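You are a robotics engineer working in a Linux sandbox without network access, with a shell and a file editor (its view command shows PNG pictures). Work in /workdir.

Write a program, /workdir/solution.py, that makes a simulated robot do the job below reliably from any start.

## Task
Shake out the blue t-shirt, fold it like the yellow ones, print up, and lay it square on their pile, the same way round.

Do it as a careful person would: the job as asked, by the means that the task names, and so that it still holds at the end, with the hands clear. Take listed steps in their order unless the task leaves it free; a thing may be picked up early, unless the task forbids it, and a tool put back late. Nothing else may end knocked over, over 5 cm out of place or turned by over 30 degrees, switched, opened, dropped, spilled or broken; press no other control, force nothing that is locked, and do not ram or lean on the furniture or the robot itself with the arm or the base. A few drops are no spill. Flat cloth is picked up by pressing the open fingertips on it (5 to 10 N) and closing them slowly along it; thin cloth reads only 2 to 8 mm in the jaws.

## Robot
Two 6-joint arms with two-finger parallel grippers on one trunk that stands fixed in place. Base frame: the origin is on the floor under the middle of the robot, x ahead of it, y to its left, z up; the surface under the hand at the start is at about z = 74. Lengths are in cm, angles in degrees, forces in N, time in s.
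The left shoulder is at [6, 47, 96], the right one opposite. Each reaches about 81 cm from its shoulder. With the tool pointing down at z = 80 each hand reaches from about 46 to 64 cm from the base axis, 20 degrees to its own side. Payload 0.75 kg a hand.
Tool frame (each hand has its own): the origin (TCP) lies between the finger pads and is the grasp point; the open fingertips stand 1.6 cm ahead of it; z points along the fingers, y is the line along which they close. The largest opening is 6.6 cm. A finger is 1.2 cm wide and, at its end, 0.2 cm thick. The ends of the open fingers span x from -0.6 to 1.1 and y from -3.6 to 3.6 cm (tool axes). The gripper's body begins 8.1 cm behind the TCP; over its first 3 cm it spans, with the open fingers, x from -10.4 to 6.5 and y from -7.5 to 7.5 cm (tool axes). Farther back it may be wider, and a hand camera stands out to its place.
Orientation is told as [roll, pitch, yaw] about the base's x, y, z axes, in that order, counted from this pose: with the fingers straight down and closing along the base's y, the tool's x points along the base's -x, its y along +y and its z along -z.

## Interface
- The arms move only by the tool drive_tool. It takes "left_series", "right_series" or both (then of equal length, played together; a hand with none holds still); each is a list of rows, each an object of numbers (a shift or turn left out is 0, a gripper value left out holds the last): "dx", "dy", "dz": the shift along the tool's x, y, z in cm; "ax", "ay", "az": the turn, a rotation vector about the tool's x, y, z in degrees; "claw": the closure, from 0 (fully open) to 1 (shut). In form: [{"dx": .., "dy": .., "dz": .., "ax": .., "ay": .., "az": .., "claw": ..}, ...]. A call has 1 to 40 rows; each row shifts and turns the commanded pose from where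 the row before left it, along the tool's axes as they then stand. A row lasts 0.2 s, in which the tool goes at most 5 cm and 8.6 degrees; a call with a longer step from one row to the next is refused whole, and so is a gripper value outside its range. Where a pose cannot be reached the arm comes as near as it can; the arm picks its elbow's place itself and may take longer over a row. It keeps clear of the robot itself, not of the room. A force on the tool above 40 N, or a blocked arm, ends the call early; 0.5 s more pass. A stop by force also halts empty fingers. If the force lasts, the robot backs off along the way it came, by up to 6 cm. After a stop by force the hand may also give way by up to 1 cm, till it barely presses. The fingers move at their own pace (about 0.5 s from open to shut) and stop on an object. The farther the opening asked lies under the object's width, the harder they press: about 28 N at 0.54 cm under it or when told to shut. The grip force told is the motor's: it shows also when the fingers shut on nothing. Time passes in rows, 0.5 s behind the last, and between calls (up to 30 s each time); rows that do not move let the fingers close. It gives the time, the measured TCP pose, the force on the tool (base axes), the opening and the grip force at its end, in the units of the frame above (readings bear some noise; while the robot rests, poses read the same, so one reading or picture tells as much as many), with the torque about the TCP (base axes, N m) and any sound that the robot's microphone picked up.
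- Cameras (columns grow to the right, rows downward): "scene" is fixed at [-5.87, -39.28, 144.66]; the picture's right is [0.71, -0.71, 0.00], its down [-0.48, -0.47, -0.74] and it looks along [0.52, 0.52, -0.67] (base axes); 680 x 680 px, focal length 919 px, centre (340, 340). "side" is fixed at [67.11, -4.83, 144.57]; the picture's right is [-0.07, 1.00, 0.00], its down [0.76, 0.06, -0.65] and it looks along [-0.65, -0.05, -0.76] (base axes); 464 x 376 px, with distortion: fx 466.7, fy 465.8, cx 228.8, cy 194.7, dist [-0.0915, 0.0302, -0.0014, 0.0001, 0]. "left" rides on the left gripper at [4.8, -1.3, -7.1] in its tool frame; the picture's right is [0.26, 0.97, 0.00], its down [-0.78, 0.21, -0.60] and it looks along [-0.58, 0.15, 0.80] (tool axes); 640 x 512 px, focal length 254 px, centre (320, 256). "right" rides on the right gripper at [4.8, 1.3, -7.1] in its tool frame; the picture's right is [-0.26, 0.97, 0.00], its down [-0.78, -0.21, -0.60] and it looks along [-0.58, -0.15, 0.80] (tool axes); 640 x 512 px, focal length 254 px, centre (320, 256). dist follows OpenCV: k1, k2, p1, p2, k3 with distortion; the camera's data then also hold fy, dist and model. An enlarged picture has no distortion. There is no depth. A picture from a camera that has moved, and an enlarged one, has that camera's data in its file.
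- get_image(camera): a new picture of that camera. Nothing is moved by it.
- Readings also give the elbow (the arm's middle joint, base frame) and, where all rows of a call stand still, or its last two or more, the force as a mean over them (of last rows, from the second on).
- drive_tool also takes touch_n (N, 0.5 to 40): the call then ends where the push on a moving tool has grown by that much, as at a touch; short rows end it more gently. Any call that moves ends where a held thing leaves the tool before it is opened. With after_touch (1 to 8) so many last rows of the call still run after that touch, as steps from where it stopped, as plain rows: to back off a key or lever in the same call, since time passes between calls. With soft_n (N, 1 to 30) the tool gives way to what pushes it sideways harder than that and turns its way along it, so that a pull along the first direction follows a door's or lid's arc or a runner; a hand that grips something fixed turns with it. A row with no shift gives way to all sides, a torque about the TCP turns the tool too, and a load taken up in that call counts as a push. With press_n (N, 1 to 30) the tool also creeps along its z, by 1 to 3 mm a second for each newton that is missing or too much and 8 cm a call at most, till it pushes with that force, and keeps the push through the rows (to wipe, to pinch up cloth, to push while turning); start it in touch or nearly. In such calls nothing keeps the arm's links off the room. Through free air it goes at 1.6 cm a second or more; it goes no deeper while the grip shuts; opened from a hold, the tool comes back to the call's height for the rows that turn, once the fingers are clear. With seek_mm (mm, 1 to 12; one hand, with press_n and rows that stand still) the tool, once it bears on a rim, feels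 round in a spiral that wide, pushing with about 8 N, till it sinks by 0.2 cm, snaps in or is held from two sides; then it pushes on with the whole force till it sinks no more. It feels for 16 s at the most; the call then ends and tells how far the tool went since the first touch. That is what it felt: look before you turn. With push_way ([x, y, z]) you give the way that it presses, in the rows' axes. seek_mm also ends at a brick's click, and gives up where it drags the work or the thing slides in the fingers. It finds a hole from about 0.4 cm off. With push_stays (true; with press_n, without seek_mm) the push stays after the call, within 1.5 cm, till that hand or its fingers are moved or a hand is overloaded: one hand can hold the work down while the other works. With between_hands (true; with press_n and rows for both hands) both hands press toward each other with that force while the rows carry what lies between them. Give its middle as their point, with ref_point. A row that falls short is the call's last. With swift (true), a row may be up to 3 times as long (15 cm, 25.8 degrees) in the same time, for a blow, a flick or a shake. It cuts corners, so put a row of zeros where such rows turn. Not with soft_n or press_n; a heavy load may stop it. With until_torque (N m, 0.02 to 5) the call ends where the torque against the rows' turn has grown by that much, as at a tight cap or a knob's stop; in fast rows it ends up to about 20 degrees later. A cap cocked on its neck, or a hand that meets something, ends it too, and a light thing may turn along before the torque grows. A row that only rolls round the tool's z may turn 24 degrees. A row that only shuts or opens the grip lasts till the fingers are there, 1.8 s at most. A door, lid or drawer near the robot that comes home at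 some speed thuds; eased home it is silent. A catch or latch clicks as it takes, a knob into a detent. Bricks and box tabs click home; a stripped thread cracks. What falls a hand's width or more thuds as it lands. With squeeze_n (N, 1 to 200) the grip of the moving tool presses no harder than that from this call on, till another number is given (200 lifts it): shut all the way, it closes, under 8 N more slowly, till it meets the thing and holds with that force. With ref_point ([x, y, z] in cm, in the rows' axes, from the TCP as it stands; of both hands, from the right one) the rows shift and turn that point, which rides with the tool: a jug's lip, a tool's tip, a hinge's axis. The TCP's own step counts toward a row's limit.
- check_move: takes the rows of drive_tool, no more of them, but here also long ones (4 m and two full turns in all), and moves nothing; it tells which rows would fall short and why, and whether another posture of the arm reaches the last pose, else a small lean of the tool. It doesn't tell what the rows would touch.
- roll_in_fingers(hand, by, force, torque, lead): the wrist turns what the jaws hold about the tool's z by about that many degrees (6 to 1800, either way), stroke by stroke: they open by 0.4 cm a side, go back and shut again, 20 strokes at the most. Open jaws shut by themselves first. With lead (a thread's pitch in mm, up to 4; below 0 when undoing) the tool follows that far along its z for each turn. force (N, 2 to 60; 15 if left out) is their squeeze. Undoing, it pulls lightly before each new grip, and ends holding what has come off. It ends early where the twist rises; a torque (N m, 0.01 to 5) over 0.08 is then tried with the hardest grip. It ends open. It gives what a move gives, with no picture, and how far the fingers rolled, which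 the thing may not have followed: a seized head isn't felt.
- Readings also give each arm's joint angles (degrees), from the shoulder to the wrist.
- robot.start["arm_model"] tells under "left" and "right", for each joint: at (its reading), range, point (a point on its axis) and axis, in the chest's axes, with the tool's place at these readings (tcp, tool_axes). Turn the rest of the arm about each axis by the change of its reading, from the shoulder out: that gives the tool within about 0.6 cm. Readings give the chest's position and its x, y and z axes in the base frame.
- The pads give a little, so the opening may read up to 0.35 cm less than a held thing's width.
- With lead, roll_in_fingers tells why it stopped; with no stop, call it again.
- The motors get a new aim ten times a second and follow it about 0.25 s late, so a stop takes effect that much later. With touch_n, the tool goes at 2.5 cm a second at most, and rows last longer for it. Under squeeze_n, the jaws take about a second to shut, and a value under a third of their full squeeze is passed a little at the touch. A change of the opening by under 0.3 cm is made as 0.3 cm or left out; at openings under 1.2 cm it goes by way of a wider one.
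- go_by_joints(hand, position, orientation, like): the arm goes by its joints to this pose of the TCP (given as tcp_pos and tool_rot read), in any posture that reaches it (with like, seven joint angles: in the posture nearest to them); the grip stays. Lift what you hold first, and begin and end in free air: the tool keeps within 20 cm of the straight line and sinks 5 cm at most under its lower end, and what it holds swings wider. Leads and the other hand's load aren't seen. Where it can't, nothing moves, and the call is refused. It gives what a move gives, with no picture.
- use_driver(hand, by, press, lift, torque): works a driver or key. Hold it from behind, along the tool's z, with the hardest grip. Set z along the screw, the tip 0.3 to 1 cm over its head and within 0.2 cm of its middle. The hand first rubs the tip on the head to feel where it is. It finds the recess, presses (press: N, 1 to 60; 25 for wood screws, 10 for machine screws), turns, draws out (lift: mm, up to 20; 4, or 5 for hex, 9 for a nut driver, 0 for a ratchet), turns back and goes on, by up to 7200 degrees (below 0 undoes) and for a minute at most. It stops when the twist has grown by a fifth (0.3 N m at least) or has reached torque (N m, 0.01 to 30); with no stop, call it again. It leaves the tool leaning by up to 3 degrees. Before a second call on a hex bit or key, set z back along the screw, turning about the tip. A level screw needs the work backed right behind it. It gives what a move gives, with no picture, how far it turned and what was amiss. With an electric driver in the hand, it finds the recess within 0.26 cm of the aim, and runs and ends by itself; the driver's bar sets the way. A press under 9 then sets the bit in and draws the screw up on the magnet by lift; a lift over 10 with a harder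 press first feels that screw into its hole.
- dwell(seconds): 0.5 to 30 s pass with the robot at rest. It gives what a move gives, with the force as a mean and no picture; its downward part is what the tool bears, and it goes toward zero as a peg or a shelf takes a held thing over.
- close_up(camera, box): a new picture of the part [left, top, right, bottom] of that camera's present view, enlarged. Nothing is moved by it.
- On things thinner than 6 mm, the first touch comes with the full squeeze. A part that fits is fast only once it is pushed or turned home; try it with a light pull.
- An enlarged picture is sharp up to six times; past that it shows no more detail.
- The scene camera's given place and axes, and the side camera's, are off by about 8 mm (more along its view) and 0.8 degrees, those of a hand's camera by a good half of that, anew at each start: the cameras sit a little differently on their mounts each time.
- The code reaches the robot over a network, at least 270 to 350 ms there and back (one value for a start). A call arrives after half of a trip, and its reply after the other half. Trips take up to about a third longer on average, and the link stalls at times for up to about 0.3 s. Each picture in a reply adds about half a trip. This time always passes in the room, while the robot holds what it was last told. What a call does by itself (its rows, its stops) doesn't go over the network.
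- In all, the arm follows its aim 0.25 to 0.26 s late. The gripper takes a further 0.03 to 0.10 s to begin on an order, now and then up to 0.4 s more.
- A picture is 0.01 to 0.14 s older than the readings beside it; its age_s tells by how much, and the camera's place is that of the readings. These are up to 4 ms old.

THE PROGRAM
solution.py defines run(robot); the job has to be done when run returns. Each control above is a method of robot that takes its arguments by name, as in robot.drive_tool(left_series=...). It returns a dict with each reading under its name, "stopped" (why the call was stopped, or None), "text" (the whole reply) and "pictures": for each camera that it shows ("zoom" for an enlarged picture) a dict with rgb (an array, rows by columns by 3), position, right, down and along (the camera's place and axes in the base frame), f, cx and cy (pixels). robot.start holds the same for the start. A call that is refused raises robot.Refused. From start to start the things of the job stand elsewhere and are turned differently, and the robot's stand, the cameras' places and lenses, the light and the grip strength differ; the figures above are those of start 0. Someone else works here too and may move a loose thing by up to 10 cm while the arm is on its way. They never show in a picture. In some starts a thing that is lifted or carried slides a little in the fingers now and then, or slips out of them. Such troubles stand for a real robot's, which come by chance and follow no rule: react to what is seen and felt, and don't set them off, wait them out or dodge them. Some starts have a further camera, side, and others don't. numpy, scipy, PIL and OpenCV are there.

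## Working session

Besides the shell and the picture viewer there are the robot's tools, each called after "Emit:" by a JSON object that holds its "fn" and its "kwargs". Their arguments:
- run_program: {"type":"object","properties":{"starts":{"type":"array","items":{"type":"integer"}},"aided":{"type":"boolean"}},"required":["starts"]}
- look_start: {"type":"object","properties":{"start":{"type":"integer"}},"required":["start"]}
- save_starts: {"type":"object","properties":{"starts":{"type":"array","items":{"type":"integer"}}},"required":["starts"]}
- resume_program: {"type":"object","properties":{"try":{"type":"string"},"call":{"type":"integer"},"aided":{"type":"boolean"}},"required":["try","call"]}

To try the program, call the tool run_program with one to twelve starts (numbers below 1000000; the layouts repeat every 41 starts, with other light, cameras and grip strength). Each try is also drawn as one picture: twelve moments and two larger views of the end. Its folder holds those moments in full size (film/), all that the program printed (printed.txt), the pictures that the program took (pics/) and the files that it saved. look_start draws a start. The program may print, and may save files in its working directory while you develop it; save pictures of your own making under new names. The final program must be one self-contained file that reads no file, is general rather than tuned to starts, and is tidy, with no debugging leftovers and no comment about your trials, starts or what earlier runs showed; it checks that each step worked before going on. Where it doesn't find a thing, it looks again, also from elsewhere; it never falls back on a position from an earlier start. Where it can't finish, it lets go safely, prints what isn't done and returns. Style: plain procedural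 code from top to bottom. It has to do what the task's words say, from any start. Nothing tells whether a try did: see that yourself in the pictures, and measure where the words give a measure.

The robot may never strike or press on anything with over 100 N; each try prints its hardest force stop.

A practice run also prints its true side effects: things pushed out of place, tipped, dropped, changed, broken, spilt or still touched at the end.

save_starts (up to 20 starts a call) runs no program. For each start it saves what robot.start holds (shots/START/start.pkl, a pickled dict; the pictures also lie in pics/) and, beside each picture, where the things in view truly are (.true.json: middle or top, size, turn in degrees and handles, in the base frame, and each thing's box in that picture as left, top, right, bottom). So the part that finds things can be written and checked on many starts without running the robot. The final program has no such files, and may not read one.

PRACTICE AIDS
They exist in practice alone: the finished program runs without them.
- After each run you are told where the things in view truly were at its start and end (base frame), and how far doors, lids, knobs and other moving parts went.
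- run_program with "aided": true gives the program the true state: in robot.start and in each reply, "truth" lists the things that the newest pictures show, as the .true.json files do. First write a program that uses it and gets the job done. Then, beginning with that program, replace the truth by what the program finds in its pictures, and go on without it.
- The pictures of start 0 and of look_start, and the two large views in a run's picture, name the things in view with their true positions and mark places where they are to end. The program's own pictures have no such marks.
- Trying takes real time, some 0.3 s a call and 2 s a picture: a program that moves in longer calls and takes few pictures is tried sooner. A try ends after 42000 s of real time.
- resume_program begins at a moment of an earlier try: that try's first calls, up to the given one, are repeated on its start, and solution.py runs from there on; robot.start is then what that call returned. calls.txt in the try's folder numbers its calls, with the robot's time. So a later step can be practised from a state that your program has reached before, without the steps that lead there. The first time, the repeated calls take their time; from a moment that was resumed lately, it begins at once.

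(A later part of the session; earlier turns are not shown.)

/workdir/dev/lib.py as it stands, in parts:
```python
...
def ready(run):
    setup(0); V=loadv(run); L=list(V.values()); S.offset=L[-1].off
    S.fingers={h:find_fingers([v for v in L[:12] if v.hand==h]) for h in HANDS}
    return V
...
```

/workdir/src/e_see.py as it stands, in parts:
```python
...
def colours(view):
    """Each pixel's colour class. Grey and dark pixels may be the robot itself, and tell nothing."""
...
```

```bash
cd /workdir; cat src/h_shake.py src/i_fold.py src/j_pile.py src/k_main.py
```

```text
# ---------------------------------------------------------------- shaking out

LANE_Y, HEM_X = -1.4, 26.4
LANES = {"left": [(22, 9), (62, 15)], "right": [(20, -15), (62, -23)]}


def make_room():
    """Slide the pile to the left if it stands where the shirt is to be spread."""
    def is_clear():
        return left_bound() > LANE_Y + 20.0

    if not is_clear() and see_pile():
        far = max(LANE_Y + 22.5 - left_bound(), 5.0)
        angle = np.clip(-bearing(S.pile.up), -PUSH_TURN * far, 0)
        ahead = np.clip(43.0 - S.pile.middle[0], -0.3 * far, 0.3 * far)
        slide_pile(pile_at(S.pile.middle + [ahead, far], turned(S.pile.up, angle)), is_clear)


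def corner_grips(shirt, left, right, turn_to=90, to=LANES):
    """Grips on two corners of the shirt or a little way along its edges, or None."""
    wishes = {}
    for hand, corner in zip(HANDS, (left, right)):
        near = [corner_at(shirt, (corner.index + step) % len(shirt.points)) for step in (0, -6, 6, -12, 12)]
        wishes[hand] = [(point.place - 0.85 * point.out, point.out) for point in near]
    return plan_grips(wishes, 40, 3.5, turn_to - 90 + wrap(90 - bearing(left.place - right.place)), to)


def held_span(grips):
    return norm(np.subtract(*[grip.spot - grip.way * grip.gap / 2 for grip in grips.values()]))


def pull():
    """The force with which the cloth draws the hands together, friction included."""
    across = unit(S.goal["left"][0] - S.goal["right"][0])
    return float(np.subtract(S.reading["right_ft_force"], S.reading["left_ft_force"]) @ across)


def abreast(x, height, span, y=LANE_Y, turn_to=90, **more):
    """A leg that holds the two spots level and side by side, the left one in the direction `turn_to`."""
    swing = turn_to - 90 + wrap(90 - bearing(S.holding["left"].spot - S.holding["right"].spot))
    places = {hand: above((x, y) + SIDE[hand] * span / 2 * heading(turn_to), height) for hand in HANDS}
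    return holding_at(places, swing, **more)


def lift_and_shake(shirt, grips, spans, top):
    """Lift the shirt by two corners, part the hands till it is taut, and shake it. Returns the span."""
    pinch(shirt, grips, edge=True)
    span, S.laid = spans[0], None
    move({hand: pose(S.goal[hand][0] + 9 * UP) for hand in HANDS}, abreast(40, top - 8, max(span - 3, 25)),
         abreast(39, top, span))
    for wider in spans[1:]:
        move(abreast(39, top, wider))
        trace("span", wider, pull())
        if pull() > 24.0:
            break
        span = wider
    move(*[abreast(39, top + 2 - drop, span, step=14) for drop in (10, 0, 10, 0)], abreast(39, top + 2, span, rows=2),
         swift=True)
    return span


def spread_by_corners(shirt):
    """Shake the shirt out by its sleeves and lay it down away from the robot. Where no hem tells which they are,
    two sharp corners that lie far apart are taken, and after that the one taken last with the one that hung lowest."""
    def fresh(corner):
        return min((norm(corner.place - place) for place in S.released), default=0.0)

    def cost(pair):
        kept, new = sorted(pair, key=fresh)
        gain = fresh(new) - 1.2 * norm(kept.place - S.released[0]) if S.released else norm(kept.place - new.place)
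        heights = [(corner.place - hem.middle) @ hem.up for corner in pair] if hem else [0.0]
        if min(heights) > 18:
            gain = 0.4 * sum(heights) + abs((kept.place - new.place) @ left_of(hem.up))
        return 12 * (kept.share + new.share) - gain

    if S.load:
        return False
    make_room()
    corners, hem = find_corners(shirt), find_hem(shirt)
    pairs = sorted(((a, b) for a in corners for b in corners if a.place[1] > b.place[1] and norm(a.place - b.place) > 15),
                   key=cost)
    pair, grips = next(((pair, grips) for pair in pairs[:10] if (grips := corner_grips(shirt, *pair))), (None, None))
    if not grips:
        return False
    new_is_right = fresh(pair[1]) > fresh(pair[0])
    trace("pair", [p is pair for p in pairs].index(True), [c.place.round() for c in pair], [c.place.round() for c in pairs[0]], np.round(S.released))
    span = lift_and_shake(shirt, grips, np.arange(43, np.clip(held_span(grips), 25, 42), -3.4)[::-1], 38.0)
    room = min(span, 2 * (left_bound() - LANE_Y - 3))
    move(abreast(32, 37.0, span, step=3.0), abreast(54, 8.0, room, step=4.0), abreast(62, 3.3, room, step=3.0))
    let_go()
    if new_is_right:
        S.released.reverse()
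    return True


def spread_by_hem(shirt):
    """Shake the shirt out by its hem's corners and lay it down toward the robot, print up. If the hands would have
    to cross for that, lay it down sideways, to be taken anew. The sleeves are to be taken instead where that turns
    the print up, or where laying it by the hem has not left it smooth."""
    hem, print_up = find_hem(shirt), S.laid == "sideways" or area(shirt.ink) > 8
    if S.load or not hem or (S.laid == "lengthways" if print_up else hem.up[0] < 0.6):
        return False
    make_room()
    natural = sorted(hem.corners, key=lambda corner: -corner.place[1])
    left, right = hem.corners if print_up else hem.corners[::-1] if area(shirt.mask) > 1250 else natural
    grips = abs(wrap(bearing(left.place - right.place) - 90)) < 115 and corner_grips(shirt, left, right)
    quarter = not grips and left is not natural[0]
    if quarter:
        grips = corner_grips(shirt, *natural, 180, {"left": [(29, -24), (29, 5)], "right": [(59, -24), (59, 5)]})
    if not grips:
        return False
    top, far = SHIRT_LENGTH + 4.0, HEM_X + SHIRT_LENGTH
    span = lift_and_shake(shirt, grips, [held_span(grips) + 0.6], top)
    if quarter:
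        side = max(S.right_bound + 9, -23)
        move(abreast(43, top, span, -8, 135), abreast(44, top - 3, span, side, 180, step=3.5),
             abreast(44, -5 - side, span, side, 180), abreast(44, 2.0, span, 5, 180, step=3.5))
    else:
        move(abreast(far, top - 3, span, step=3.5), abreast(far, top - 5, span, rows=2),
             abreast(HEM_X + 1.5, 3.0, span, trail=(-12, 0), step=3.5), abreast(HEM_X, 1.6, span, trail=(-12, 0)))
    let_go((0.0, 0.3) if quarter else (-0.3, 0.0))
    S.laid = "sideways" if quarter else "lengthways"
    return True


def trail_into_lane(hand):
    """Shake the shirt by the one hand that holds it, and lay it down stretched across the lane."""
    def leg(x, y, height, **more):
        return {hand: tips_at(hand, above((x, y), height), tool_axes([0, 0, -40 * SIDE[hand]]))} | more

    S.laid = None
    near, far = (min(LANE_Y + 10, left_bound() - 9), LANE_Y - 11)[::SIDE[hand]]
    move({hand: pose(np.r_[S.goal[hand][0][:2], max(S.goal[hand][0][2], TABLE + 22)])} | aside(OTHER[hand]),
         leg(44, near, 50))
    move(*[leg(44, near, 50 - drop, step=14) for drop in (10, 0, 10, 0)], leg(44, near, 50, rows=2), swift=True)
    move(leg(52, far, 44, step=3.5), leg(52, far, 32), leg(34, near, 2.5, step=3.5))
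    let_go()


def drag_into_lane(shirt):
    """Take the shirt by one hand at a corner that it reaches, off the pile too, and stretch it out in the lane."""
    spots = [(corner, corner.place - inset * corner.out) for corner in find_corners(shirt) for inset in (2.2, 5.0)]
    for corner, spot in sorted(spots, key=lambda pair: norm(pair[0].place - pair[1]) - 0.1 * norm(pair[1] - shirt.middle)):
        for hand in HANDS if spot[1] > 0 else HANDS[::-1]:
            grips = grips_on(hand, spot, corner.out, 90, 3.5)
            if grips:
                move(aside(OTHER[hand]))
                pinch(shirt, {hand: min(grips, key=lambda grip: grip.cost)})
                trail_into_lane(hand)
                return True
    return False


# ---------------------------------------------------------------- folding

def fold_side(shirt):
    """Fold one side under: lift the line of the crease till the side hangs from it, and lay it back. The first
    crease is set farther in, since laying the second one draws some of it out again."""
    lie = lie_of(shirt)
    if not (lie and lie.spread):
        return False
    hand, first = lie.spread[0], len(lie.spread) == 2
    out, half = SIDE[hand] * lie.across, S.pile.width / 2 - (2.0 if first else 1.15)
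    near, far = ends_of(shirt, lie.hem + half * out, lie.up)
    grips = plan_grips({hand: [(far - inset * lie.up + max(0.4 * inset - 2.0, 0) * out, out)
                               for inset in (2.3, 3.0, 4.0, 4.5, 5.0, 5.5, 6.0, 6.5, 7.0, 7.5)],
                        OTHER[hand]: [(near + inset * lie.up, out) for inset in (1.5, 2.2, 3.0, 4.0)]}, 20, 4.0)
    if not grips:
        return False
    pinch(shirt, grips)
    taut = 0.4 * unit(grips["left"].spot - grips["right"].spot)
    lift, rest = 15.0, 1.8
    inward = next(by for by in np.arange(lift - rest, -9, -0.5)
                  if norm(grips[hand].spot - by * out - S.shoulder[hand][:2]) < 78.3)
    end = lift - rest - inward + (0.6 if first else -0.5)

    def leg(by, height, **more):
        return holding_at({h: above(g.spot + SIDE[h] * taut + by * out, height) for h, g in grips.items()}, **more)

    trace("fold", inward, end)
    move(leg(-0.15 * inward, 3.0, step=2.5), leg(-0.6 * inward, 0.6 * lift, step=3.0), leg(-inward, lift, step=3.0),
         leg(-inward, lift, rows=2), leg(end - 5.5, rest + 3, step=2.5))
    trim(HANDS)
    move(leg(end, rest, step=1.5), leg(end, rest))
    let_go(out)
    return True


# ---------------------------------------------------------------- onto the pile

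def fold_place(pile, hand, sideways):
    """Where a hand is to put down its end of the cross fold."""
    return pile.middle + (2.4 + 0.25 * SIDE[hand] - pile.length / 2) * pile.up + (sideways + 0.2) * left_of(pile.up)


def run_up(pile):
    """The way from the cross fold's place toward the collars, and how far the right hand reaches along it."""
    end, way = fold_place(pile, "right", -5.3), turned(pile.up, -2.0)
    return way, next((by for by in np.arange(pile.length + 1.0, 12, -0.5)
                      if norm(end + by * way - S.shoulder["right"][:2]) < 78.6), 12.0)


def draw_pile_near(shirt):
    """Slide the pile up beside the strip, since the right hand does not reach its far end otherwise.
    No push comes from the strip's side."""
    def is_near():
        return miss(S.pile, goal) < 0.8 or run_up(S.pile)[1] > S.pile.length - 0.2 and S.pile.middle[1] < 25

    if not see_pile():
        raise Mishap("the pile of yellow shirts is not to be seen")
    edge = shirt.points[shirt.points[:, 0] < 54, 1].max()
    goal = pile_at((29.0 + S.pile.length / 2, edge + 2.8 + S.pile.width / 2), heading(-4))
    slide_pile(goal, is_near, sides=(-90, 180))
    trace("reach", run_up(S.pile), left_bound(), edge)


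def lay_on_pile(shirt):
    """Lift the strip by the line of its cross fold, so that its halves hang back to back, and lay it on the
    pile from the collar's end back. The jaws open wide, to catch the sides that are folded under."""
    lie = lie_of(shirt)
    if not lie or lie.spread:
        return False
    draw_pile_near(shirt)
    pile, (way, start) = S.pile, run_up(S.pile)
    edges = dict(zip(HANDS, ends_of(shirt, lie.hem + (lie.length - pile.length - 0.5) * lie.up, -lie.across)))
    centre, swing = (edges["left"] + edges["right"]) / 2, wrap(bearing(pile.up) - bearing(lie.up))
    plans = (plan_grips({hand: [(centre + SIDE[hand] * half * lie.across, lie.up)] for hand in HANDS}, 10, 6.2,
                        swing, {hand: corners_of(pile)[(hand == "left")::2] for hand in HANDS})
             for half in (4.6, 4.9, 5.3, 5.8))
    grips = next(filter(None, plans), None)
    if not grips or start < pile.length - 6.0:
        return False
    pinch(shirt, grips)
    hanging, sag = pile.length - 1.0, {"left": 0.0, "right": 1.3}
    sideways = {hand: (grip.spot - centre) @ lie.across + 0.85 * SIDE[hand] for hand, grip in grips.items()}
    ends = {hand: fold_place(pile, hand, sideways[hand]) for hand in HANDS}

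    def lifted(height, **more):
        return holding_at({hand: above(centre + sideways[hand] * lie.across, height + 1.5 * sag[hand]) for hand in HANDS},
                          **more)

    def over(by, height, trail=0.0, **more):
        return holding_at({hand: above(ends[hand] + by * way, pile.height + height + sag[hand]) for hand in HANDS},
                          swing, trail * pile.up, **more)

    trace("lay", hanging, start, swing, [(over(0, 1.8, 15)[h][0] + TIP * over(0, 1.8, 15)[h][1][:, 2]).round(1) for h in HANDS])
    move(lifted(4, step=2.0), lifted(hanging + pile.height + 3.5, step=3.0), over(start - 4, hanging + 3.5, step=3.0),
         over(start, hanging + 2.5, step=2.0, rows=3))
    move(over(start - 2, hanging - 1, step=2.5), over(0.5 * hanging, 0.55 * hanging, 8, step=2.5),
         over(3, 4.5, 15, step=2.5))
    trim(HANDS)
    move(over(0, 1.8, 15, step=1.5), over(0, 1.8, 15))
    let_go(-pile.up)
    S.load = LOAD
    return True


def creasing(view, places, height):
    """How unevenly the blue cloth is shaded at these places."""
    blue = grown(classes_at(view, height) == BLUE, -0.4)
    shade = blue * np.log(from_above(view, view.rgb, height).sum(2) + 30.0)
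    fine, coarse = (ndimage.gaussian_filter(shade, blur * SCALE) / (ndimage.gaussian_filter(1.0 * blue, blur * SCALE) + 1e-6)
                    for blur in (0.25, 1.2))
    return np.std((fine - coarse)[places & grown(blue, -0.2)])


def flaws_on_pile():
    """What keeps the blue shirt from lying neatly on the pile."""
    views, pile = look_at_pile(), S.pile
    shirt = find_shirt(views, pile.height + 1.0)
    if not shirt or area(shirt.ink) < 50 or share_on_pile(shirt) < 0.7:
        return ["it does not lie print up on the pile"]
    axes, size = np.array([pile.up, left_of(pile.up)]).T, np.array([pile.length, pile.width]) + 0.5
    rim, top = (shirt.points - pile.middle) @ axes, box_of(shirt.mask, pile.up)
    bounds, ink = np.array([rim.min(0), rim.max(0)]), (GRID[shirt.ink].mean(0) - top.middle) @ axes
    at_fold = rim[rim[:, 0] < bounds[0, 0] + 5.0, 1]
    plain = grown(shirt.mask, -1.4) & (np.linalg.norm(GRID - top.middle - top.length / 2 * top.up, axis=2) > 8.0)
    flare = max(at_fold.min() - bounds[0, 1], bounds[1, 1] - at_fold.max())
    creases = min(creasing(view, plain, pile.height + 1.0) for view in views)
    trace("seen", area(shirt.mask), area(shirt.ink), shirt=shirt, views=views)
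    trace("top", bounds.ravel(), wrap(bearing(top.up) - bearing(pile.up)), top.length, top.width, area(shirt.mask) / top.length / top.width, ink, flare, 100 * creases)
    film("top")
    checks = {"its size differs": np.abs([top.length, top.width] - size).max() < 2.2,
              "its edges are off the pile's": np.abs(np.abs(bounds) - size / 2).max() < 2.2,
              "it is not square": (top.up @ pile.up > heading(8)[0] and flare < 2.5
                                   and area(shirt.mask) > 0.87 * top.length * top.width),
              "its print is off": ink[0] < -3.5 and abs(ink[1]) < 1.8,
              "it is creased": creases < 0.04}
    return [flaw for flaw, passed in checks.items() if not passed]


# ---------------------------------------------------------------- the job

MOST_IN_A_ROW = {lay_on_pile: 3, fold_side: 4, spread_by_hem: 4, spread_by_corners: 7, drag_into_lane: 4}
MOST_STEPS, MOST_LAYINGS = 40, 3


def clear_hands():
    """Lay down what a mishap has left in the hands, let go, and bring the hands to known poses in free air."""
    held, S.holding = [hand for hand in S.holding if width(hand) > HELD], {}
    if len(held) == 1 and S.goal[held[0]][0][2] > TABLE + 20:
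        trail_into_lane(held[0])
    elif held:
        places = {hand: S.goal[hand][0] for hand in held}
        move({hand: pose(above(place, min(place[2] - TABLE, floor_at(place[:2]) + 6))) for hand, place in places.items()})
    let_go()
    low = [hand for hand in HANDS if S.goal[hand][0][2] < TABLE + 19]
    if low:
        move({hand: pose(above(S.goal[hand][0], 23)) for hand in low})
    for hand in HANDS:
        if S.adrift[hand]:
            anchor(hand)


def take_step(taken):
    """Look at the shirt and take the furthest step that its state allows, unless that one keeps failing."""
    shirt = see_shirt()
    for step, most in MOST_IN_A_ROW.items():
        if taken[-most:] != [step] * most:
            taken.append(step)
            trace("STEP", step.__name__)
            if step(shirt):
                return step
            taken.pop()
    raise GiveUp("the blue shirt cannot be gripped where it lies")


def do_job():
    taken, layings = [], 0
    for _ in range(MOST_STEPS):
        try:
            clear_hands()
            if not S.pile:
                survey()
            if take_step(taken) is lay_on_pile:
                flaws, layings = flaws_on_pile(), layings + 1
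                if not flaws:
                    return
                if layings == MOST_LAYINGS:
                    raise GiveUp("the blue shirt is folded, but " + " and ".join(flaws))
                print("Folding the shirt anew:", " and ".join(flaws))
        except (Mishap, S.robot.Refused) as trouble:
            trace("MISHAP", trouble)
            print("Looking again:", trouble)
    raise GiveUp("the blue shirt is not folded and on the pile")


def tidy_up():
    """Let go of everything and put the pile back. Returns whether it is back in its place."""
    for _ in range(3):
        try:
            clear_hands()
            return put_pile_back()
        except (Mishap, S.robot.Refused) as trouble:
            trace("MISHAP", trouble)
            print("Looking again:", trouble)
    return False


def run(robot):
    wake(robot)
    try:
        do_job()
        print("The blue shirt lies folded on the pile.")
    except GiveUp as reason:
        print("Not done:", reason)
    if not tidy_up():
        print("Not done: the pile is not back in its place")
```

```bash
cd /workdir; cat dev/tracer.py; cat dev/e15.py; ls runs/018_start20 | head -60; cat dev/lib.py
```

```text
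import os, time, pickle
T = SimpleNamespace(t0=time.time(), n=0, k=0, last=time.time())
np.set_printoptions(suppress=True, linewidth=250, precision=2)
def start_id():
    try: return int(os.getcwd().split('start')[-1].split('_')[0])
    except Exception: return -1
def blue():
    for t in (S.reading.get('truth') or []):
        if 'blue' in t['name']: T.blue = t
    return getattr(T, 'blue', None)
def trace(*a, reading=False, view=None, image=None, data=None, shirt=None, views=None):
    s = ' '.join(('%.2f' % x) if isinstance(x, float) else str(x) for x in a)
    if reading or view is not None: T.n += 1
    if reading:
        r = S.reading
        s = '#%d %s real %.0f t %.1f %s' % (T.n, s, time.time() - T.t0, r['time_s'], r['stopped'] or '')
        for h in HANDS:
            p, f = true_pose(h)
            s += '\n      %s goal %s err %s tilt %.0f F %s w %.2f' % (h[0], S.goal[h][0].round(1), (p - S.goal[h][0]).round(1), np.degrees(np.arccos(min(-f[2, 2], 1))), r[h + '_ft_force'], r[h + '_grip_width'])
        for k in r:
            if 'reach' in k or 'sound' in k or 'heard' in k: s += '\n      !! %s %s' % (k, r[k])
        b = blue()
        if b: s += '\n      own %s neck %s open %s' % (b.get('own_corners'), b.get('neck'), b.get('lies_open'))
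    if view is not None:
        s = '#%d %s' % (T.n, s)
        cv2.imwrite('v%03d.png' % T.n, view.rgb[..., ::-1])
        with open('v%03d.pkl' % T.n, 'wb') as f:
            pickle.dump(({k: v for k, v in vars(view).items() if k != 'rgb'}, S.offset, S.reading.get('truth')), f)
    if shirt is not None: image=show(views,shirt.mask,[c.place for c in find_corners(shirt)],ink=shirt.ink)
    if image is not None:
        T.k += 1
        cv2.imwrite('i%03d_%s.jpg' % (T.n, a[0]), np.ascontiguousarray(image[..., ::-1]))
    if data is not None:
        with open('d%03d_%s.pkl' % (T.n, a[0]), 'wb') as f: pickle.dump(data, f)
    with open('trace.txt', 'a') as f: f.write(s + '\n')
def film(tag, more=()):
    for c in ['side' if 'side' in S.robot.start['pictures'] else 'scene', *more]:
        p = S.robot.get_image(camera=c)['pictures'][c]; T.n += 1
        trace(tag + '_' + c, image=p['rgb'])

def show(views,mask=None,marks=(),height=0.3,box=(14,76,-48,48),lines=(),ink=None):
    ims=np.array([from_above(v,np.dstack([v.rgb,(~S.fingers[v.hand]).astype(np.uint8)]),height) for v in views])
    sl=np.where(ims[...,3]>0,[slant(v) for v in views],999); im=np.take_along_axis(ims[...,:3],sl.argmin(0)[None,...,None],0)[0].copy()
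    px=lambda p:tuple(int(round(x)) for x in ((np.array(p)[:2]-ORIGIN)*SCALE)[::-1])
    for m,c in((mask,(255,255,255)),(ink,(0,255,0))):
        if m is not None: cv2.drawContours(im,cv2.findContours(m.astype(np.uint8),cv2.RETR_LIST,1)[0],-1,c,1)
    for m in marks: cv2.circle(im,px(m),2,(255,0,255),-1)
    for l in lines:
        for a,b in zip(l[:-1],l[1:]): cv2.line(im,px(a),px(b),(0,255,255),1)
    i0,j0=((np.array(box[::2])-ORIGIN)*SCALE).astype(int); i1,j1=((np.array(box[1::2])-ORIGIN)*SCALE).astype(int)
    return im[i0:i1,j0:j1][::-1,::-1].copy()


import json
V=SimpleNamespace()
NAMES='s03half s12half s12early s03end s15 twist arc relift flaps fast trail yawp yawm s12relift tbase tdraglow tdrag45 base'.split()
def log(name,phase,pile):
    b=blue() or {}
    trace('cyc',json.dumps(dict(name=name,phase=phase,own=b.get('own_corners'),corners=b.get('corners'),neck=b.get('neck'),top=b.get('top_z'),open=b.get('lies_open'),
          middle=list(pile.middle),up=list(pile.up),w=[width(h) for h in HANDS],tips=[list((lambda p,f:p+TIP*f[:,2])(*true_pose(h))) for h in HANDS])))
def zoom(tag,at,cams=('side','scene')):
    for c in cams:
        P=S.robot.start['pictures'].get(c)
        if not P: continue
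        d=at-P['position']; z=d@P['along']; u,v=P['cx']+P['f']*(d@P['right'])/z,P['cy']+P['f']*(d@P['down'])/z; r=P['f']*20/z; H,W=P['rgb'].shape[:2]
        box=[int(max(u-r,0)),int(max(v-r,0)),int(min(u+r,W)),int(min(v+r,H))]
        if box[2]-box[0]<40 or box[3]-box[1]<40: continue
        try: p=S.robot.close_up(camera=c,box=box)['pictures']['zoom']; T.n+=1; trace(tag+'_'+c,image=p['rgb'])
        except Exception as e: trace('nozoom',repr(e)[:80])
def lay_on_pile(shirt):
    lie = lie_of(shirt)
    if not lie or lie.spread: return False
    draw_pile_near(shirt)
    pile=S.pile
    edges = dict(zip(HANDS, ends_of(shirt, lie.hem + (lie.length - pile.length - 0.5) * lie.up, -lie.across)))
    centre, swing = (edges["left"] + edges["right"]) / 2, wrap(bearing(pile.up) - bearing(lie.up))
    plans = (plan_grips({hand: [(centre + SIDE[hand] * half * lie.across, lie.up)] for hand in HANDS}, 10, 6.2,
                        swing, {hand: corners_of(pile)[(hand == "left")::2] for hand in HANDS}) for half in (4.6, 4.9, 5.3, 5.8))
    grips = next(filter(None, plans), None)
    if not grips: return False
    table=SimpleNamespace(**vars(pile)|dict(middle=np.array([41.,-3.]),up=lie.up,height=0.0))
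    log('strip','flat',SimpleNamespace(middle=centre,up=lie.up))
    pinch(shirt, grips)
    h, sag = pile.length - 1.0, {"left": 0.0, "right": 1.3}
    side0 = {hand: (grip.spot - centre) @ lie.across for hand, grip in grips.items()}; frames={hand:g.frame for hand,g in grips.items()}
    def lifted(height, **more):
        return holding_at({hand: above(centre + (side0[hand]+.85*SIDE[hand]) * lie.across, height + 1.5 * sag[hand]) for hand in HANDS}, **more)
    def over(P,by,height,trail=0.0,s=.85,twist=0,yaw=0,**more):
        for hand,g in grips.items(): g.frame=turn(SIDE[hand]*yaw*UP)@tilted(frames[hand],-lie.across,twist*(hand=='left'))
        way=run_up(P)[0]
        return holding_at({hand: above(fold_place(P,hand,side0[hand]+s*SIDE[hand]) + by * way, P.height + height + sag[hand]) for hand in HANDS},
                          swing*(P is pile), trail * P.up, **more)
    trace("lay", h, run_up(pile)[1], swing)
    move(lifted(4, step=2.0), lifted(h + pile.height + 3.5, step=3.0)); log('first','up',SimpleNamespace(middle=centre,up=lie.up)); zoom('up',above(centre,15))
    at=None
    for n,name in enumerate(V.names):
        P=table if name[0]=='t' and name not in('twist','trail') else pile; start=run_up(P)[1]; o=lambda *a,**k:over(P,*a,**k)
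        k={'s03half':dict(s=-.3),'s12half':dict(s=-1.2),'s12early':dict(s=-1.2),'s03end':dict(s=-.3),'s12relift':dict(s=-1.2),'s15':dict(s=1.5),'twist':dict(twist=30),
           'trail':dict(trail=45),'yawp':dict(yaw=20),'yawm':dict(yaw=-20)}.get(name,{})
        extra=12*(name in('tdraglow','tdrag45')); legs=[]
        if at: legs=[over(at,0.5*h,0.55*h,8,step=4.0),over(at,start-6,h+3.5+pile.height-at.height,step=4.0)]
        move(*legs,o(start-4+extra,h+3.5+(pile.height-P.height),step=3.0,**k),o(start+extra,h+2.5,step=2.0,rows=3,**k)); at=P; log(name,'hang',P)
        if n<2 or name in('s12half','twist'): zoom('hang_'+name,above(P.middle+10*P.up,15))
        k8={'trail':8}|k; k15={'trail':15}|k
        legs=[o(start-2,h-1,step=2.5,**k),o(.5*h,.55*h,step=2.5,**k8),o(3,4.5,15,step=2.5)]
        if name=='s12early': legs=[legs[0],o(start-5,h-4,step=2.5,**k),o(.5*h,.55*h,8,step=2.5),legs[2]]
        if name in('s03end','s15','s12relift'): legs[2]=o(3,4.5,step=2.5,**k15)
        if name=='arc': legs=[o(start,h+.5,step=2.5)]+[o(start-(start-1)*heading(a)[1],(h-.5)*heading(a)[0]+.5,a/6,step=2.5) for a in(12,25,40,55,70)]+[o(1.5,4.5,15,step=2.5)]
        if name in('relift','s12relift'): legs+=[o(.62*h,.68*h,8,step=4.0),o(3,4.5,15,step=3.5)]*(2 if name=='relift' else 1)
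        if name=='tdraglow': legs=[o(start-2+extra,h-1,step=2.5),o(.5*h+extra,.55*h,8,step=2.5),o(4+extra,5.5,15,step=2.5),o(3,4.5,15,step=2.5)]
        if name=='tdrag45': legs=[o(start-2+extra,h-1,step=2.5),o(.6*h+extra,.75*h,8,step=2.5),o(.45*h,.72*h,8,step=2.5),o(3,4.5,15,step=2.5)]
        if name=='fast': move(o(3,5.5,15,step=9),o(3,5.5,15,rows=2),swift=True)
        else: move(*legs)
        if name=='flaps': move(*[o(3,z,15,step=14) for z in(12,4.5,12,4.5,4.5)],swift=True)
        trim(HANDS)
        move(o(0,1.8,15,step=1.5),o(0,1.8,15)); log(name,'down',P); zoom('down_'+name,above(P.middle,4),('side',) if 'side' in S.robot.start['pictures'] else ('scene',))
    let_go(-pile.up); log('last','free',pile)
    S.load = LOAD
    return True
_run=run
def run(robot):
    global MOST_STEPS, MOST_LAYINGS, MOST_IN_A_ROW, tidy_up
    k=STARTS.index(start_id()) if start_id() in STARTS else start_id()%12
    mid=[NAMES[(k*9+i+k//2*2)%len(NAMES)] for i in range(9)]; mid=mid[::-1] if k%4>1 else mid
    V.names=['base']+mid+[['s03half','s12early','s12relift'][k%3]]
    MOST_STEPS=5; MOST_LAYINGS=1; tidy_up=lambda:True
    MOST_IN_A_ROW={lay_on_pile if s.__name__=='lay_on_pile' else s:n for s,n in MOST_IN_A_ROW.items()}
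    S.robot=robot; trace('variant',vars(V))
    try: _run(robot)
    except Exception as e:
        import traceback; trace('STOP',traceback.format_exc()); print('stop:',repr(e)[:80])
STARTS=[0,10,13,29, 34,11,3,9, 14,20,21,36]
calls.txt
film
film.png
i032_seen.jpg
i053_seen.jpg
i071_seen.jpg
i086_seen.jpg
i101_seen.jpg
i143_up_side.jpg
i144_up_scene.jpg
i146_hang_base_side.jpg
i147_hang_base_scene.jpg
i150_down_base_side.jpg
i152_hang_base_side.jpg
i153_hang_base_scene.jpg
i156_down_base_side.jpg
i160_down_s03half_side.jpg
pics
printed.txt
solution.py
trace.txt
v004.pkl
v004.png
v005.pkl
v005.png
v007.pkl
v007.png
v008.pkl
v008.png
v010.pkl
v010.png
v011.pkl
v011.png
v013.pkl
v013.png
v014.pkl
v014.png
v016.pkl
v016.png
v017.pkl
v017.png
v019.pkl
v019.png
v020.pkl
v020.png
v022.pkl
v022.png
v023.pkl
v023.png
v025.pkl
v025.png
v026.pkl
v026.png
v028.pkl
v028.png
v029.pkl
v029.png
v031.pkl
v031.png
v032.pkl
import os, sys, glob, pickle, json, time
def _src(parts): return ''.join(open(f).read() for f in sorted(glob.glob('/workdir/src/*.py')) if os.path.basename(f)[0] in parts)
for _f in sorted(glob.glob('/workdir/src/[a-y]_*.py')): exec(compile(open(_f).read(),_f,'exec'))
np.set_printoptions(suppress=True,linewidth=200,precision=2)
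def trace(*a,**k): print(*a)
from util import load, grid
def setup(s):
    st=pickle.load(open(f'/workdir/shots/{s%41 if s%41<40 else 0}/start.pkl','rb')); read_arms(st); S.offset={h:np.zeros(12) for h in HANDS}; return st
def loadv(run):
    out={}
    for f in sorted(glob.glob(f'/workdir/runs/{run}/v*.pkl')):
        d,off,truth=pickle.load(open(f,'rb')); v=SimpleNamespace(**d); v.rgb=cv2.imread(f[:-4]+'.png')[...,::-1].copy(); v.truth=truth; v.off=off
        out[int(os.path.basename(f)[1:4])]=v
    return out
def ready(run):
    setup(0); V=loadv(run); L=list(V.values()); S.offset=L[-1].off
    S.fingers={h:find_fingers([v for v in L[:12] if v.hand==h]) for h in HANDS}
    return V
def orth(v,box=(12,82,-50,35),s=6,z=74.2):
    C,R=camera_pose(v); K=np.array([[v.f,0,v.centre[0]],[0,v.f,v.centre[1]],[0,0,1]])
    H=K@R.T@np.array([[0,-1/s,box[1]-C[0]],[-1/s,0,box[3]-C[1]],[0,0,z-C[2]]]); size=(int((box[3]-box[2])*s),int((box[1]-box[0])*s))
    return cv2.warpPerspective(v.rgb,H,size,flags=cv2.WARP_INVERSE_MAP|cv2.INTER_LINEAR)
_t=open('/workdir/dev/tracer.py').read(); exec(_t[_t.index('def show('):])
```

```bash
cd /workdir; ls runs/018_start20/pics | head -100; cat dev/sum.sh; grep -v "^move\|^snap" runs/018_start20/*.txt | cut -c1-220 | head -80
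```

```text
000_left.json
000_left.png
000_right.json
000_right.png
000_scene.json
000_scene.png
000_side.json
000_side.png
004_left.json
004_left.png
005_right.json
005_right.png
008_left.json
008_left.png
009_right.json
009_right.png
012_left.json
012_left.png
013_right.json
013_right.png
015_left.json
015_left.png
016_right.json
016_right.png
019_left.json
019_left.png
020_right.json
020_right.png
023_left.json
023_left.png
024_right.json
024_right.png
026_left.json
026_left.png
027_right.json
027_right.png
030_left.json
030_left.png
031_right.json
031_right.png
034_left.json
034_left.png
035_right.json
035_right.png
037_left.json
037_left.png
038_right.json
038_right.png
041_left.json
041_left.png
042_right.json
042_right.png
060_left.json
060_left.png
061_right.json
061_right.png
064_left.json
064_left.png
065_right.json
065_right.png
069_left.json
069_left.png
070_right.json
070_right.png
084_left.json
084_left.png
085_right.json
085_right.png
087_left.json
087_left.png
088_right.json
088_right.png
091_left.json
091_left.png
092_right.json
092_right.png
102_left.json
102_left.png
103_right.json
103_right.png
105_left.json
105_left.png
106_right.json
106_right.png
109_left.json
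109_left.png
110_right.json
110_right.png
120_left.json
120_left.png
121_right.json
121_right.png
123_left.json
123_left.png
124_right.json
124_right.png
126_left.json
126_left.png
128_left.json
128_left.png
#!/bin/bash
cd /workdir; for d in runs/$1_*; do echo "== ${d:5} $(grep ^variant $d/trace.txt | cut -c9-)"; grep -E '^(top |flaws)' $d/trace.txt | cut -c1-170 | tr '\n' ' '; echo; grep -E '^(STEP|MISHAP|hem|lay |fold )' $d/trace.txt | awk '{ if($1=="hem") printf "h%.0f ", $2; else if($1=="MISHAP") printf "[%s] ", substr($0,8,50); else if($1=="lay") printf "LAY "; else if($1=="fold") printf "F "; else if($1=="STEP" && $2=="lay_on_pile") printf "| "; else if ($2=="spread_by_corners") printf "C "; else if ($2=="drag_into_lane") printf "D ";}'; echo; done
runs/018_start20/calls.txt:1 1.0 s go_by_joints
runs/018_start20/calls.txt:2 2.1 s go_by_joints
runs/018_start20/calls.txt:3 4.2 s drive_tool
runs/018_start20/calls.txt:4 4.6 s get_image
runs/018_start20/calls.txt:5 5.2 s get_image
runs/018_start20/calls.txt:6 8.1 s drive_tool
runs/018_start20/calls.txt:7 8.5 s get_image
runs/018_start20/calls.txt:8 9.1 s get_image
runs/018_start20/calls.txt:9 11.8 s drive_tool
runs/018_start20/calls.txt:10 12.2 s get_image
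runs/018_start20/calls.txt:11 12.8 s get_image
runs/018_start20/calls.txt:12 16.1 s drive_tool
runs/018_start20/calls.txt:13 16.5 s get_image
runs/018_start20/calls.txt:14 17.1 s get_image
runs/018_start20/calls.txt:15 20.0 s drive_tool
runs/018_start20/calls.txt:16 20.5 s get_image
runs/018_start20/calls.txt:17 21.1 s get_image
runs/018_start20/calls.txt:18 23.1 s drive_tool
runs/018_start20/calls.txt:19 23.6 s get_image
runs/018_start20/calls.txt:20 24.2 s get_image
runs/018_start20/calls.txt:21 26.6 s drive_tool
runs/018_start20/calls.txt:22 27.0 s get_image
runs/018_start20/calls.txt:23 27.6 s get_image
runs/018_start20/calls.txt:24 29.9 s drive_tool
runs/018_start20/calls.txt:25 30.2 s get_image
runs/018_start20/calls.txt:26 30.8 s get_image
runs/018_start20/calls.txt:27 52.3 s drive_tool
runs/018_start20/calls.txt:28 52.7 s get_image
runs/018_start20/calls.txt:29 53.3 s get_image
runs/018_start20/calls.txt:30 55.6 s drive_tool
runs/018_start20/calls.txt:31 56.0 s get_image
runs/018_start20/calls.txt:32 56.5 s get_image
runs/018_start20/calls.txt:33 61.2 s drive_tool
runs/018_start20/calls.txt:34 61.6 s get_image
runs/018_start20/calls.txt:35 62.2 s get_image
runs/018_start20/calls.txt:36 63.8 s drive_tool
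runs/018_start20/calls.txt:37 65.3 s drive_tool
runs/018_start20/calls.txt:38 67.2 s drive_tool
runs/018_start20/calls.txt:39 69.9 s drive_tool
runs/018_start20/calls.txt:40 71.1 s drive_tool
runs/018_start20/calls.txt:41 72.4 s drive_tool
runs/018_start20/calls.txt:42 73.5 s drive_tool
runs/018_start20/calls.txt:43 74.8 s drive_tool
runs/018_start20/calls.txt:44 75.8 s drive_tool
runs/018_start20/calls.txt:45 78.3 s drive_tool
runs/018_start20/calls.txt:46 82.6 s drive_tool
runs/018_start20/calls.txt:47 85.2 s drive_tool
runs/018_start20/calls.txt:48 87.9 s drive_tool
runs/018_start20/calls.txt:49 88.3 s get_image
runs/018_start20/calls.txt:50 88.9 s get_image
runs/018_start20/calls.txt:51 91.3 s drive_tool
runs/018_start20/calls.txt:52 91.7 s get_image
runs/018_start20/calls.txt:53 92.3 s get_image
runs/018_start20/calls.txt:54 102.6 s drive_tool
runs/018_start20/calls.txt:55 104.7 s drive_tool
runs/018_start20/calls.txt:56 105.1 s get_image
runs/018_start20/calls.txt:57 105.7 s get_image
runs/018_start20/calls.txt:58 107.3 s drive_tool
runs/018_start20/calls.txt:59 108.8 s drive_tool
runs/018_start20/calls.txt:60 110.8 s drive_tool
runs/018_start20/calls.txt:61 113.9 s drive_tool
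runs/018_start20/calls.txt:62 116.1 s drive_tool
runs/018_start20/calls.txt:63 122.7 s drive_tool
runs/018_start20/calls.txt:64 125.4 s drive_tool
runs/018_start20/calls.txt:65 134.3 s drive_tool
runs/018_start20/calls.txt:66 136.0 s drive_tool
runs/018_start20/calls.txt:67 136.4 s get_image
runs/018_start20/calls.txt:68 137.0 s get_image
runs/018_start20/calls.txt:69 139.3 s drive_tool
runs/018_start20/calls.txt:70 139.6 s get_image
runs/018_start20/calls.txt:71 140.2 s get_image
runs/018_start20/calls.txt:72 144.6 s drive_tool
runs/018_start20/calls.txt:73 145.0 s get_image
runs/018_start20/calls.txt:74 145.6 s get_image
runs/018_start20/calls.txt:75 147.3 s drive_tool
runs/018_start20/calls.txt:76 148.8 s drive_tool
runs/018_start20/calls.txt:77 157.0 s drive_tool
runs/018_start20/calls.txt:78 161.2 s drive_tool
runs/018_start20/calls.txt:79 163.3 s drive_tool
runs/018_start20/calls.txt:80 166.2 s drive_tool
```

```bash
cd /workdir; grep -E "^(pile|push|reach|STEP|lay|seen|lie|#[0-9]+ snap)" runs/018_start20/trace.txt | cut -c1-200 | sed -n '18,80p'
```

```text
#28 snap left
#29 snap right
#31 snap left
#32 snap right
seen 286.68 10.16
STEP lay_on_pile
STEP fold_side
STEP spread_by_hem
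STEP spread_by_corners
#34 snap left
#35 snap right
#49 snap left
#50 snap right
#52 snap left
#53 snap right
seen 1049.72 35.44
STEP lay_on_pile
STEP fold_side
STEP spread_by_hem
#56 snap left
#57 snap right
#67 snap left
#68 snap right
#70 snap left
#71 snap right
seen 1458.96 78.56
STEP lay_on_pile
lie [25.05 -1.11] 0.13 halves [16.   16.43] length 44.06 ink 25.65 ['left', 'right'] []
STEP fold_side
lie [25.05 -1.11] 0.13 halves [16.   16.43] length 44.06 ink 25.65 ['left', 'right'] []
#73 snap left
#74 snap right
#82 snap left
#83 snap right
#85 snap left
#86 snap right
seen 1088.20 73.16
STEP lay_on_pile
lie [25.53  3.84] -1.60 halves [ 7.86 16.3 ] length 43.89 ink 25.58 ['right'] ['left']
STEP fold_side
lie [25.53  3.84] -1.60 halves [ 7.86 16.3 ] length 43.89 ink 25.58 ['right'] ['left']
#88 snap left
#89 snap right
#97 snap left
#98 snap right
#100 snap left
#101 snap right
seen 729.64 74.00
STEP lay_on_pile
lie [26.08  0.89] -1.13 halves [8.69 8.26] length 43.70 ink 25.65 [] ['left', 'right']
#103 snap left
#105 snap left
#107 snap left
#108 snap right
#110 snap left
#111 snap right
pile [45.65 35.02] 21.08 21.58 19.68
push [40.11 21.4 ] -4.00 to [41.96 21.68] -4.00 [ 0.12 -0.32 -0.94]
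#115 snap left
#117 snap left
#119 snap left
#120 snap right
#122 snap left
```

```bash
cd /workdir; grep -E "^(pile|push|reach|lay|#[0-9]+ snap)" runs/018_start20/trace.txt | cut -c1-200 | sed -n '16,17p;48,80p'; cat > dev/t44.py <<'E'
from lib import *
V=ready('018_start20')
ks=[103,105,115,117]+[k for k in V if k>123][:2]
ims=[]
pal=np.array([[0,0,0],[0,0,255],[255,255,0],[255,0,0],[0,255,0],[140,90,40]],np.uint8)
for k in ks:
    v=V[k]; ims+= [cv2.resize(v.rgb,(480,384)),cv2.resize(pal[colours(v)],(480,384),interpolation=0)]
    print(k,[ (t['name'],t.get('middle')) for t in v.truth if 'yellow' in t['name']])
im=np.vstack([np.hstack(ims[i:i+4]) for i in range(0,12,4)])
cv2.imwrite('/workdir/v/a.jpg',im[...,::-1])
E
cd dev; python3 t44.py
```

```text
#26 snap right
pile [45.81 35.45] 21.01 4.00 22.22 18.80 -31.00
#107 snap left
#108 snap right
#110 snap left
#111 snap right
pile [45.65 35.02] 21.08 21.58 19.68
push [40.11 21.4 ] -4.00 to [41.96 21.68] -4.00 [ 0.12 -0.32 -0.94]
#115 snap left
#117 snap left
#119 snap left
#120 snap right
#122 snap left
#123 snap right
push [40.11 21.4 ] -4.00 to [40.11 21.4 ] -4.00 [-0.14  0.01 -0.99]
#127 snap left
#129 snap left
#131 snap left
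#132 snap right
#134 snap left
#135 snap right
reach (array([ 0.99, -0.1 ]), np.float64(23.221282044582193)) 11.25 9.20
#137 snap left
#138 snap right
lay 21.22 23.22 -2.87
103 [('folded yellow t-shirt', None), ('folded yellow t-shirt', None)]
105 [('folded yellow t-shirt', None), ('folded yellow t-shirt', None)]
115 [('folded yellow t-shirt', None), ('folded yellow t-shirt', None)]
117 [('folded yellow t-shirt', None), ('folded yellow t-shirt', None)]
127 [('folded yellow t-shirt', None), ('folded yellow t-shirt', None)]
129 [('folded yellow t-shirt', None), ('folded yellow t-shirt', None)]
```

View /workdir/v/a.jpg

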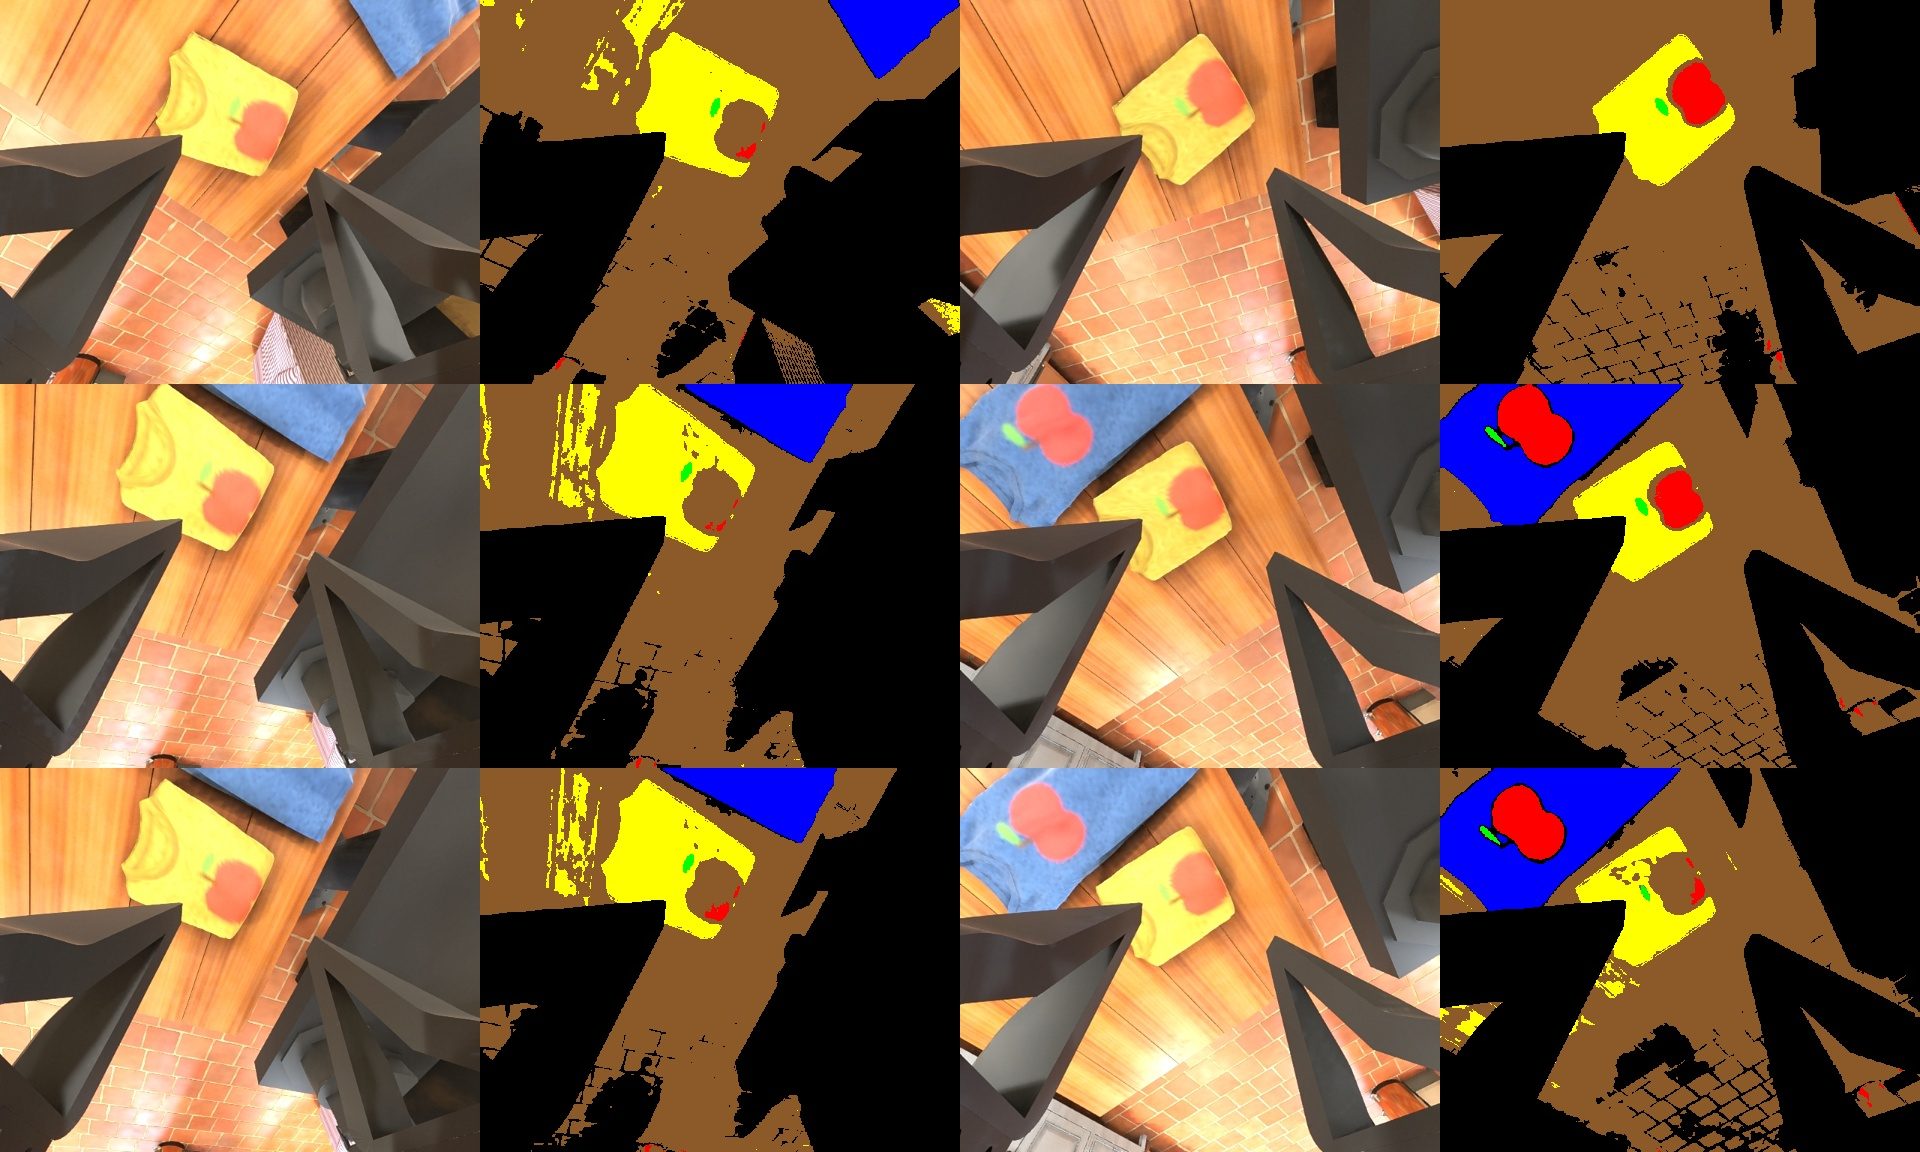

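```bash
cd /workdir/dev; cat t35.py; cat t32.py; cat ed.py; ls ../runs | sed 's/_start.*//' | sort | uniq -c; df -h /workdir | tail -1
```

```text
# pile size over all saved lights: survey and first two close views, old against new colours
from t33 import *
import lib
new=lib.colours; g=dict(vars(lib)); src=open('/workdir/old/src_015/e_see.py').read(); exec(src[src.index('def colours'):src.index('def from_above')],g); old=g['colours']
def one(run,k):
    d,off,_=pickle.load(open(f'/workdir/runs/{run}/v{k:03d}.pkl','rb')); v=SimpleNamespace(**d); v.rgb=cv2.imread(f'/workdir/runs/{run}/v{k:03d}.png')[...,::-1].copy(); return v
for d in sorted(glob.glob('/workdir/runs/01[23456]_*'))[int(sys.argv[1])::2]:
    run=os.path.basename(d); V=load12(run); t=open(d+'/trace.txt').read().split('\nlay ')[0]
    sets=[V]+[[one(run,int(a)),one(run,int(b))] for a,b in re.findall(r'#(\d+) snap left\n#\d+ move.*\n.*\n.*\n#(\d+) snap left\n(?:pile|#\d+ move)',t)[-2:]]
    o=''
    for f in (old,new):
        for vs in sets:
            for v in vs: v.classes=f(v)
            p=find_pile(vs,4.0); o+=' %4.1f %4.1f '%(p.length,p.width) if p else ' none '
        o+='|'
    print(run,o)
# colour classes of pile views
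from lib import *
import lib
V=ready(sys.argv[1]); ims=[]
pal=np.array([[0,0,0],[0,0,255],[255,255,0],[255,0,0],[0,255,0],[120,70,30]],np.uint8)
for k in map(int,sys.argv[2:]):
    ims+=[V[k].rgb,pal[colours(V[k])]]
grid([cv2.resize(i,None,fx=.7,fy=.7) for i in ims],4,'/workdir/v/a.jpg')
def sub(p,a,b,n=1):
    p='/workdir/'+p; s=open(p).read(); assert s.count(a)>=1,(p,a); open(p,'w').write(s.replace(a,b) if n==0 else s.replace(a,b,n))
def cut(p,a,b,new):
    p='/workdir/'+p; s=open(p).read(); i=s.index(a); j=s.index(b,i) if b else len(s); open(p,'w').write(s[:i]+new+s[j:])
      1 003
      6 004
     12 005
     12 006
      9 007
      6 008
     12 009
     12 010
     12 011
     12 012
     12 013
     12 014
     12 015
     12 016
     12 017
     12 018
/dev/vda        252G   15G   67G  18% /
```

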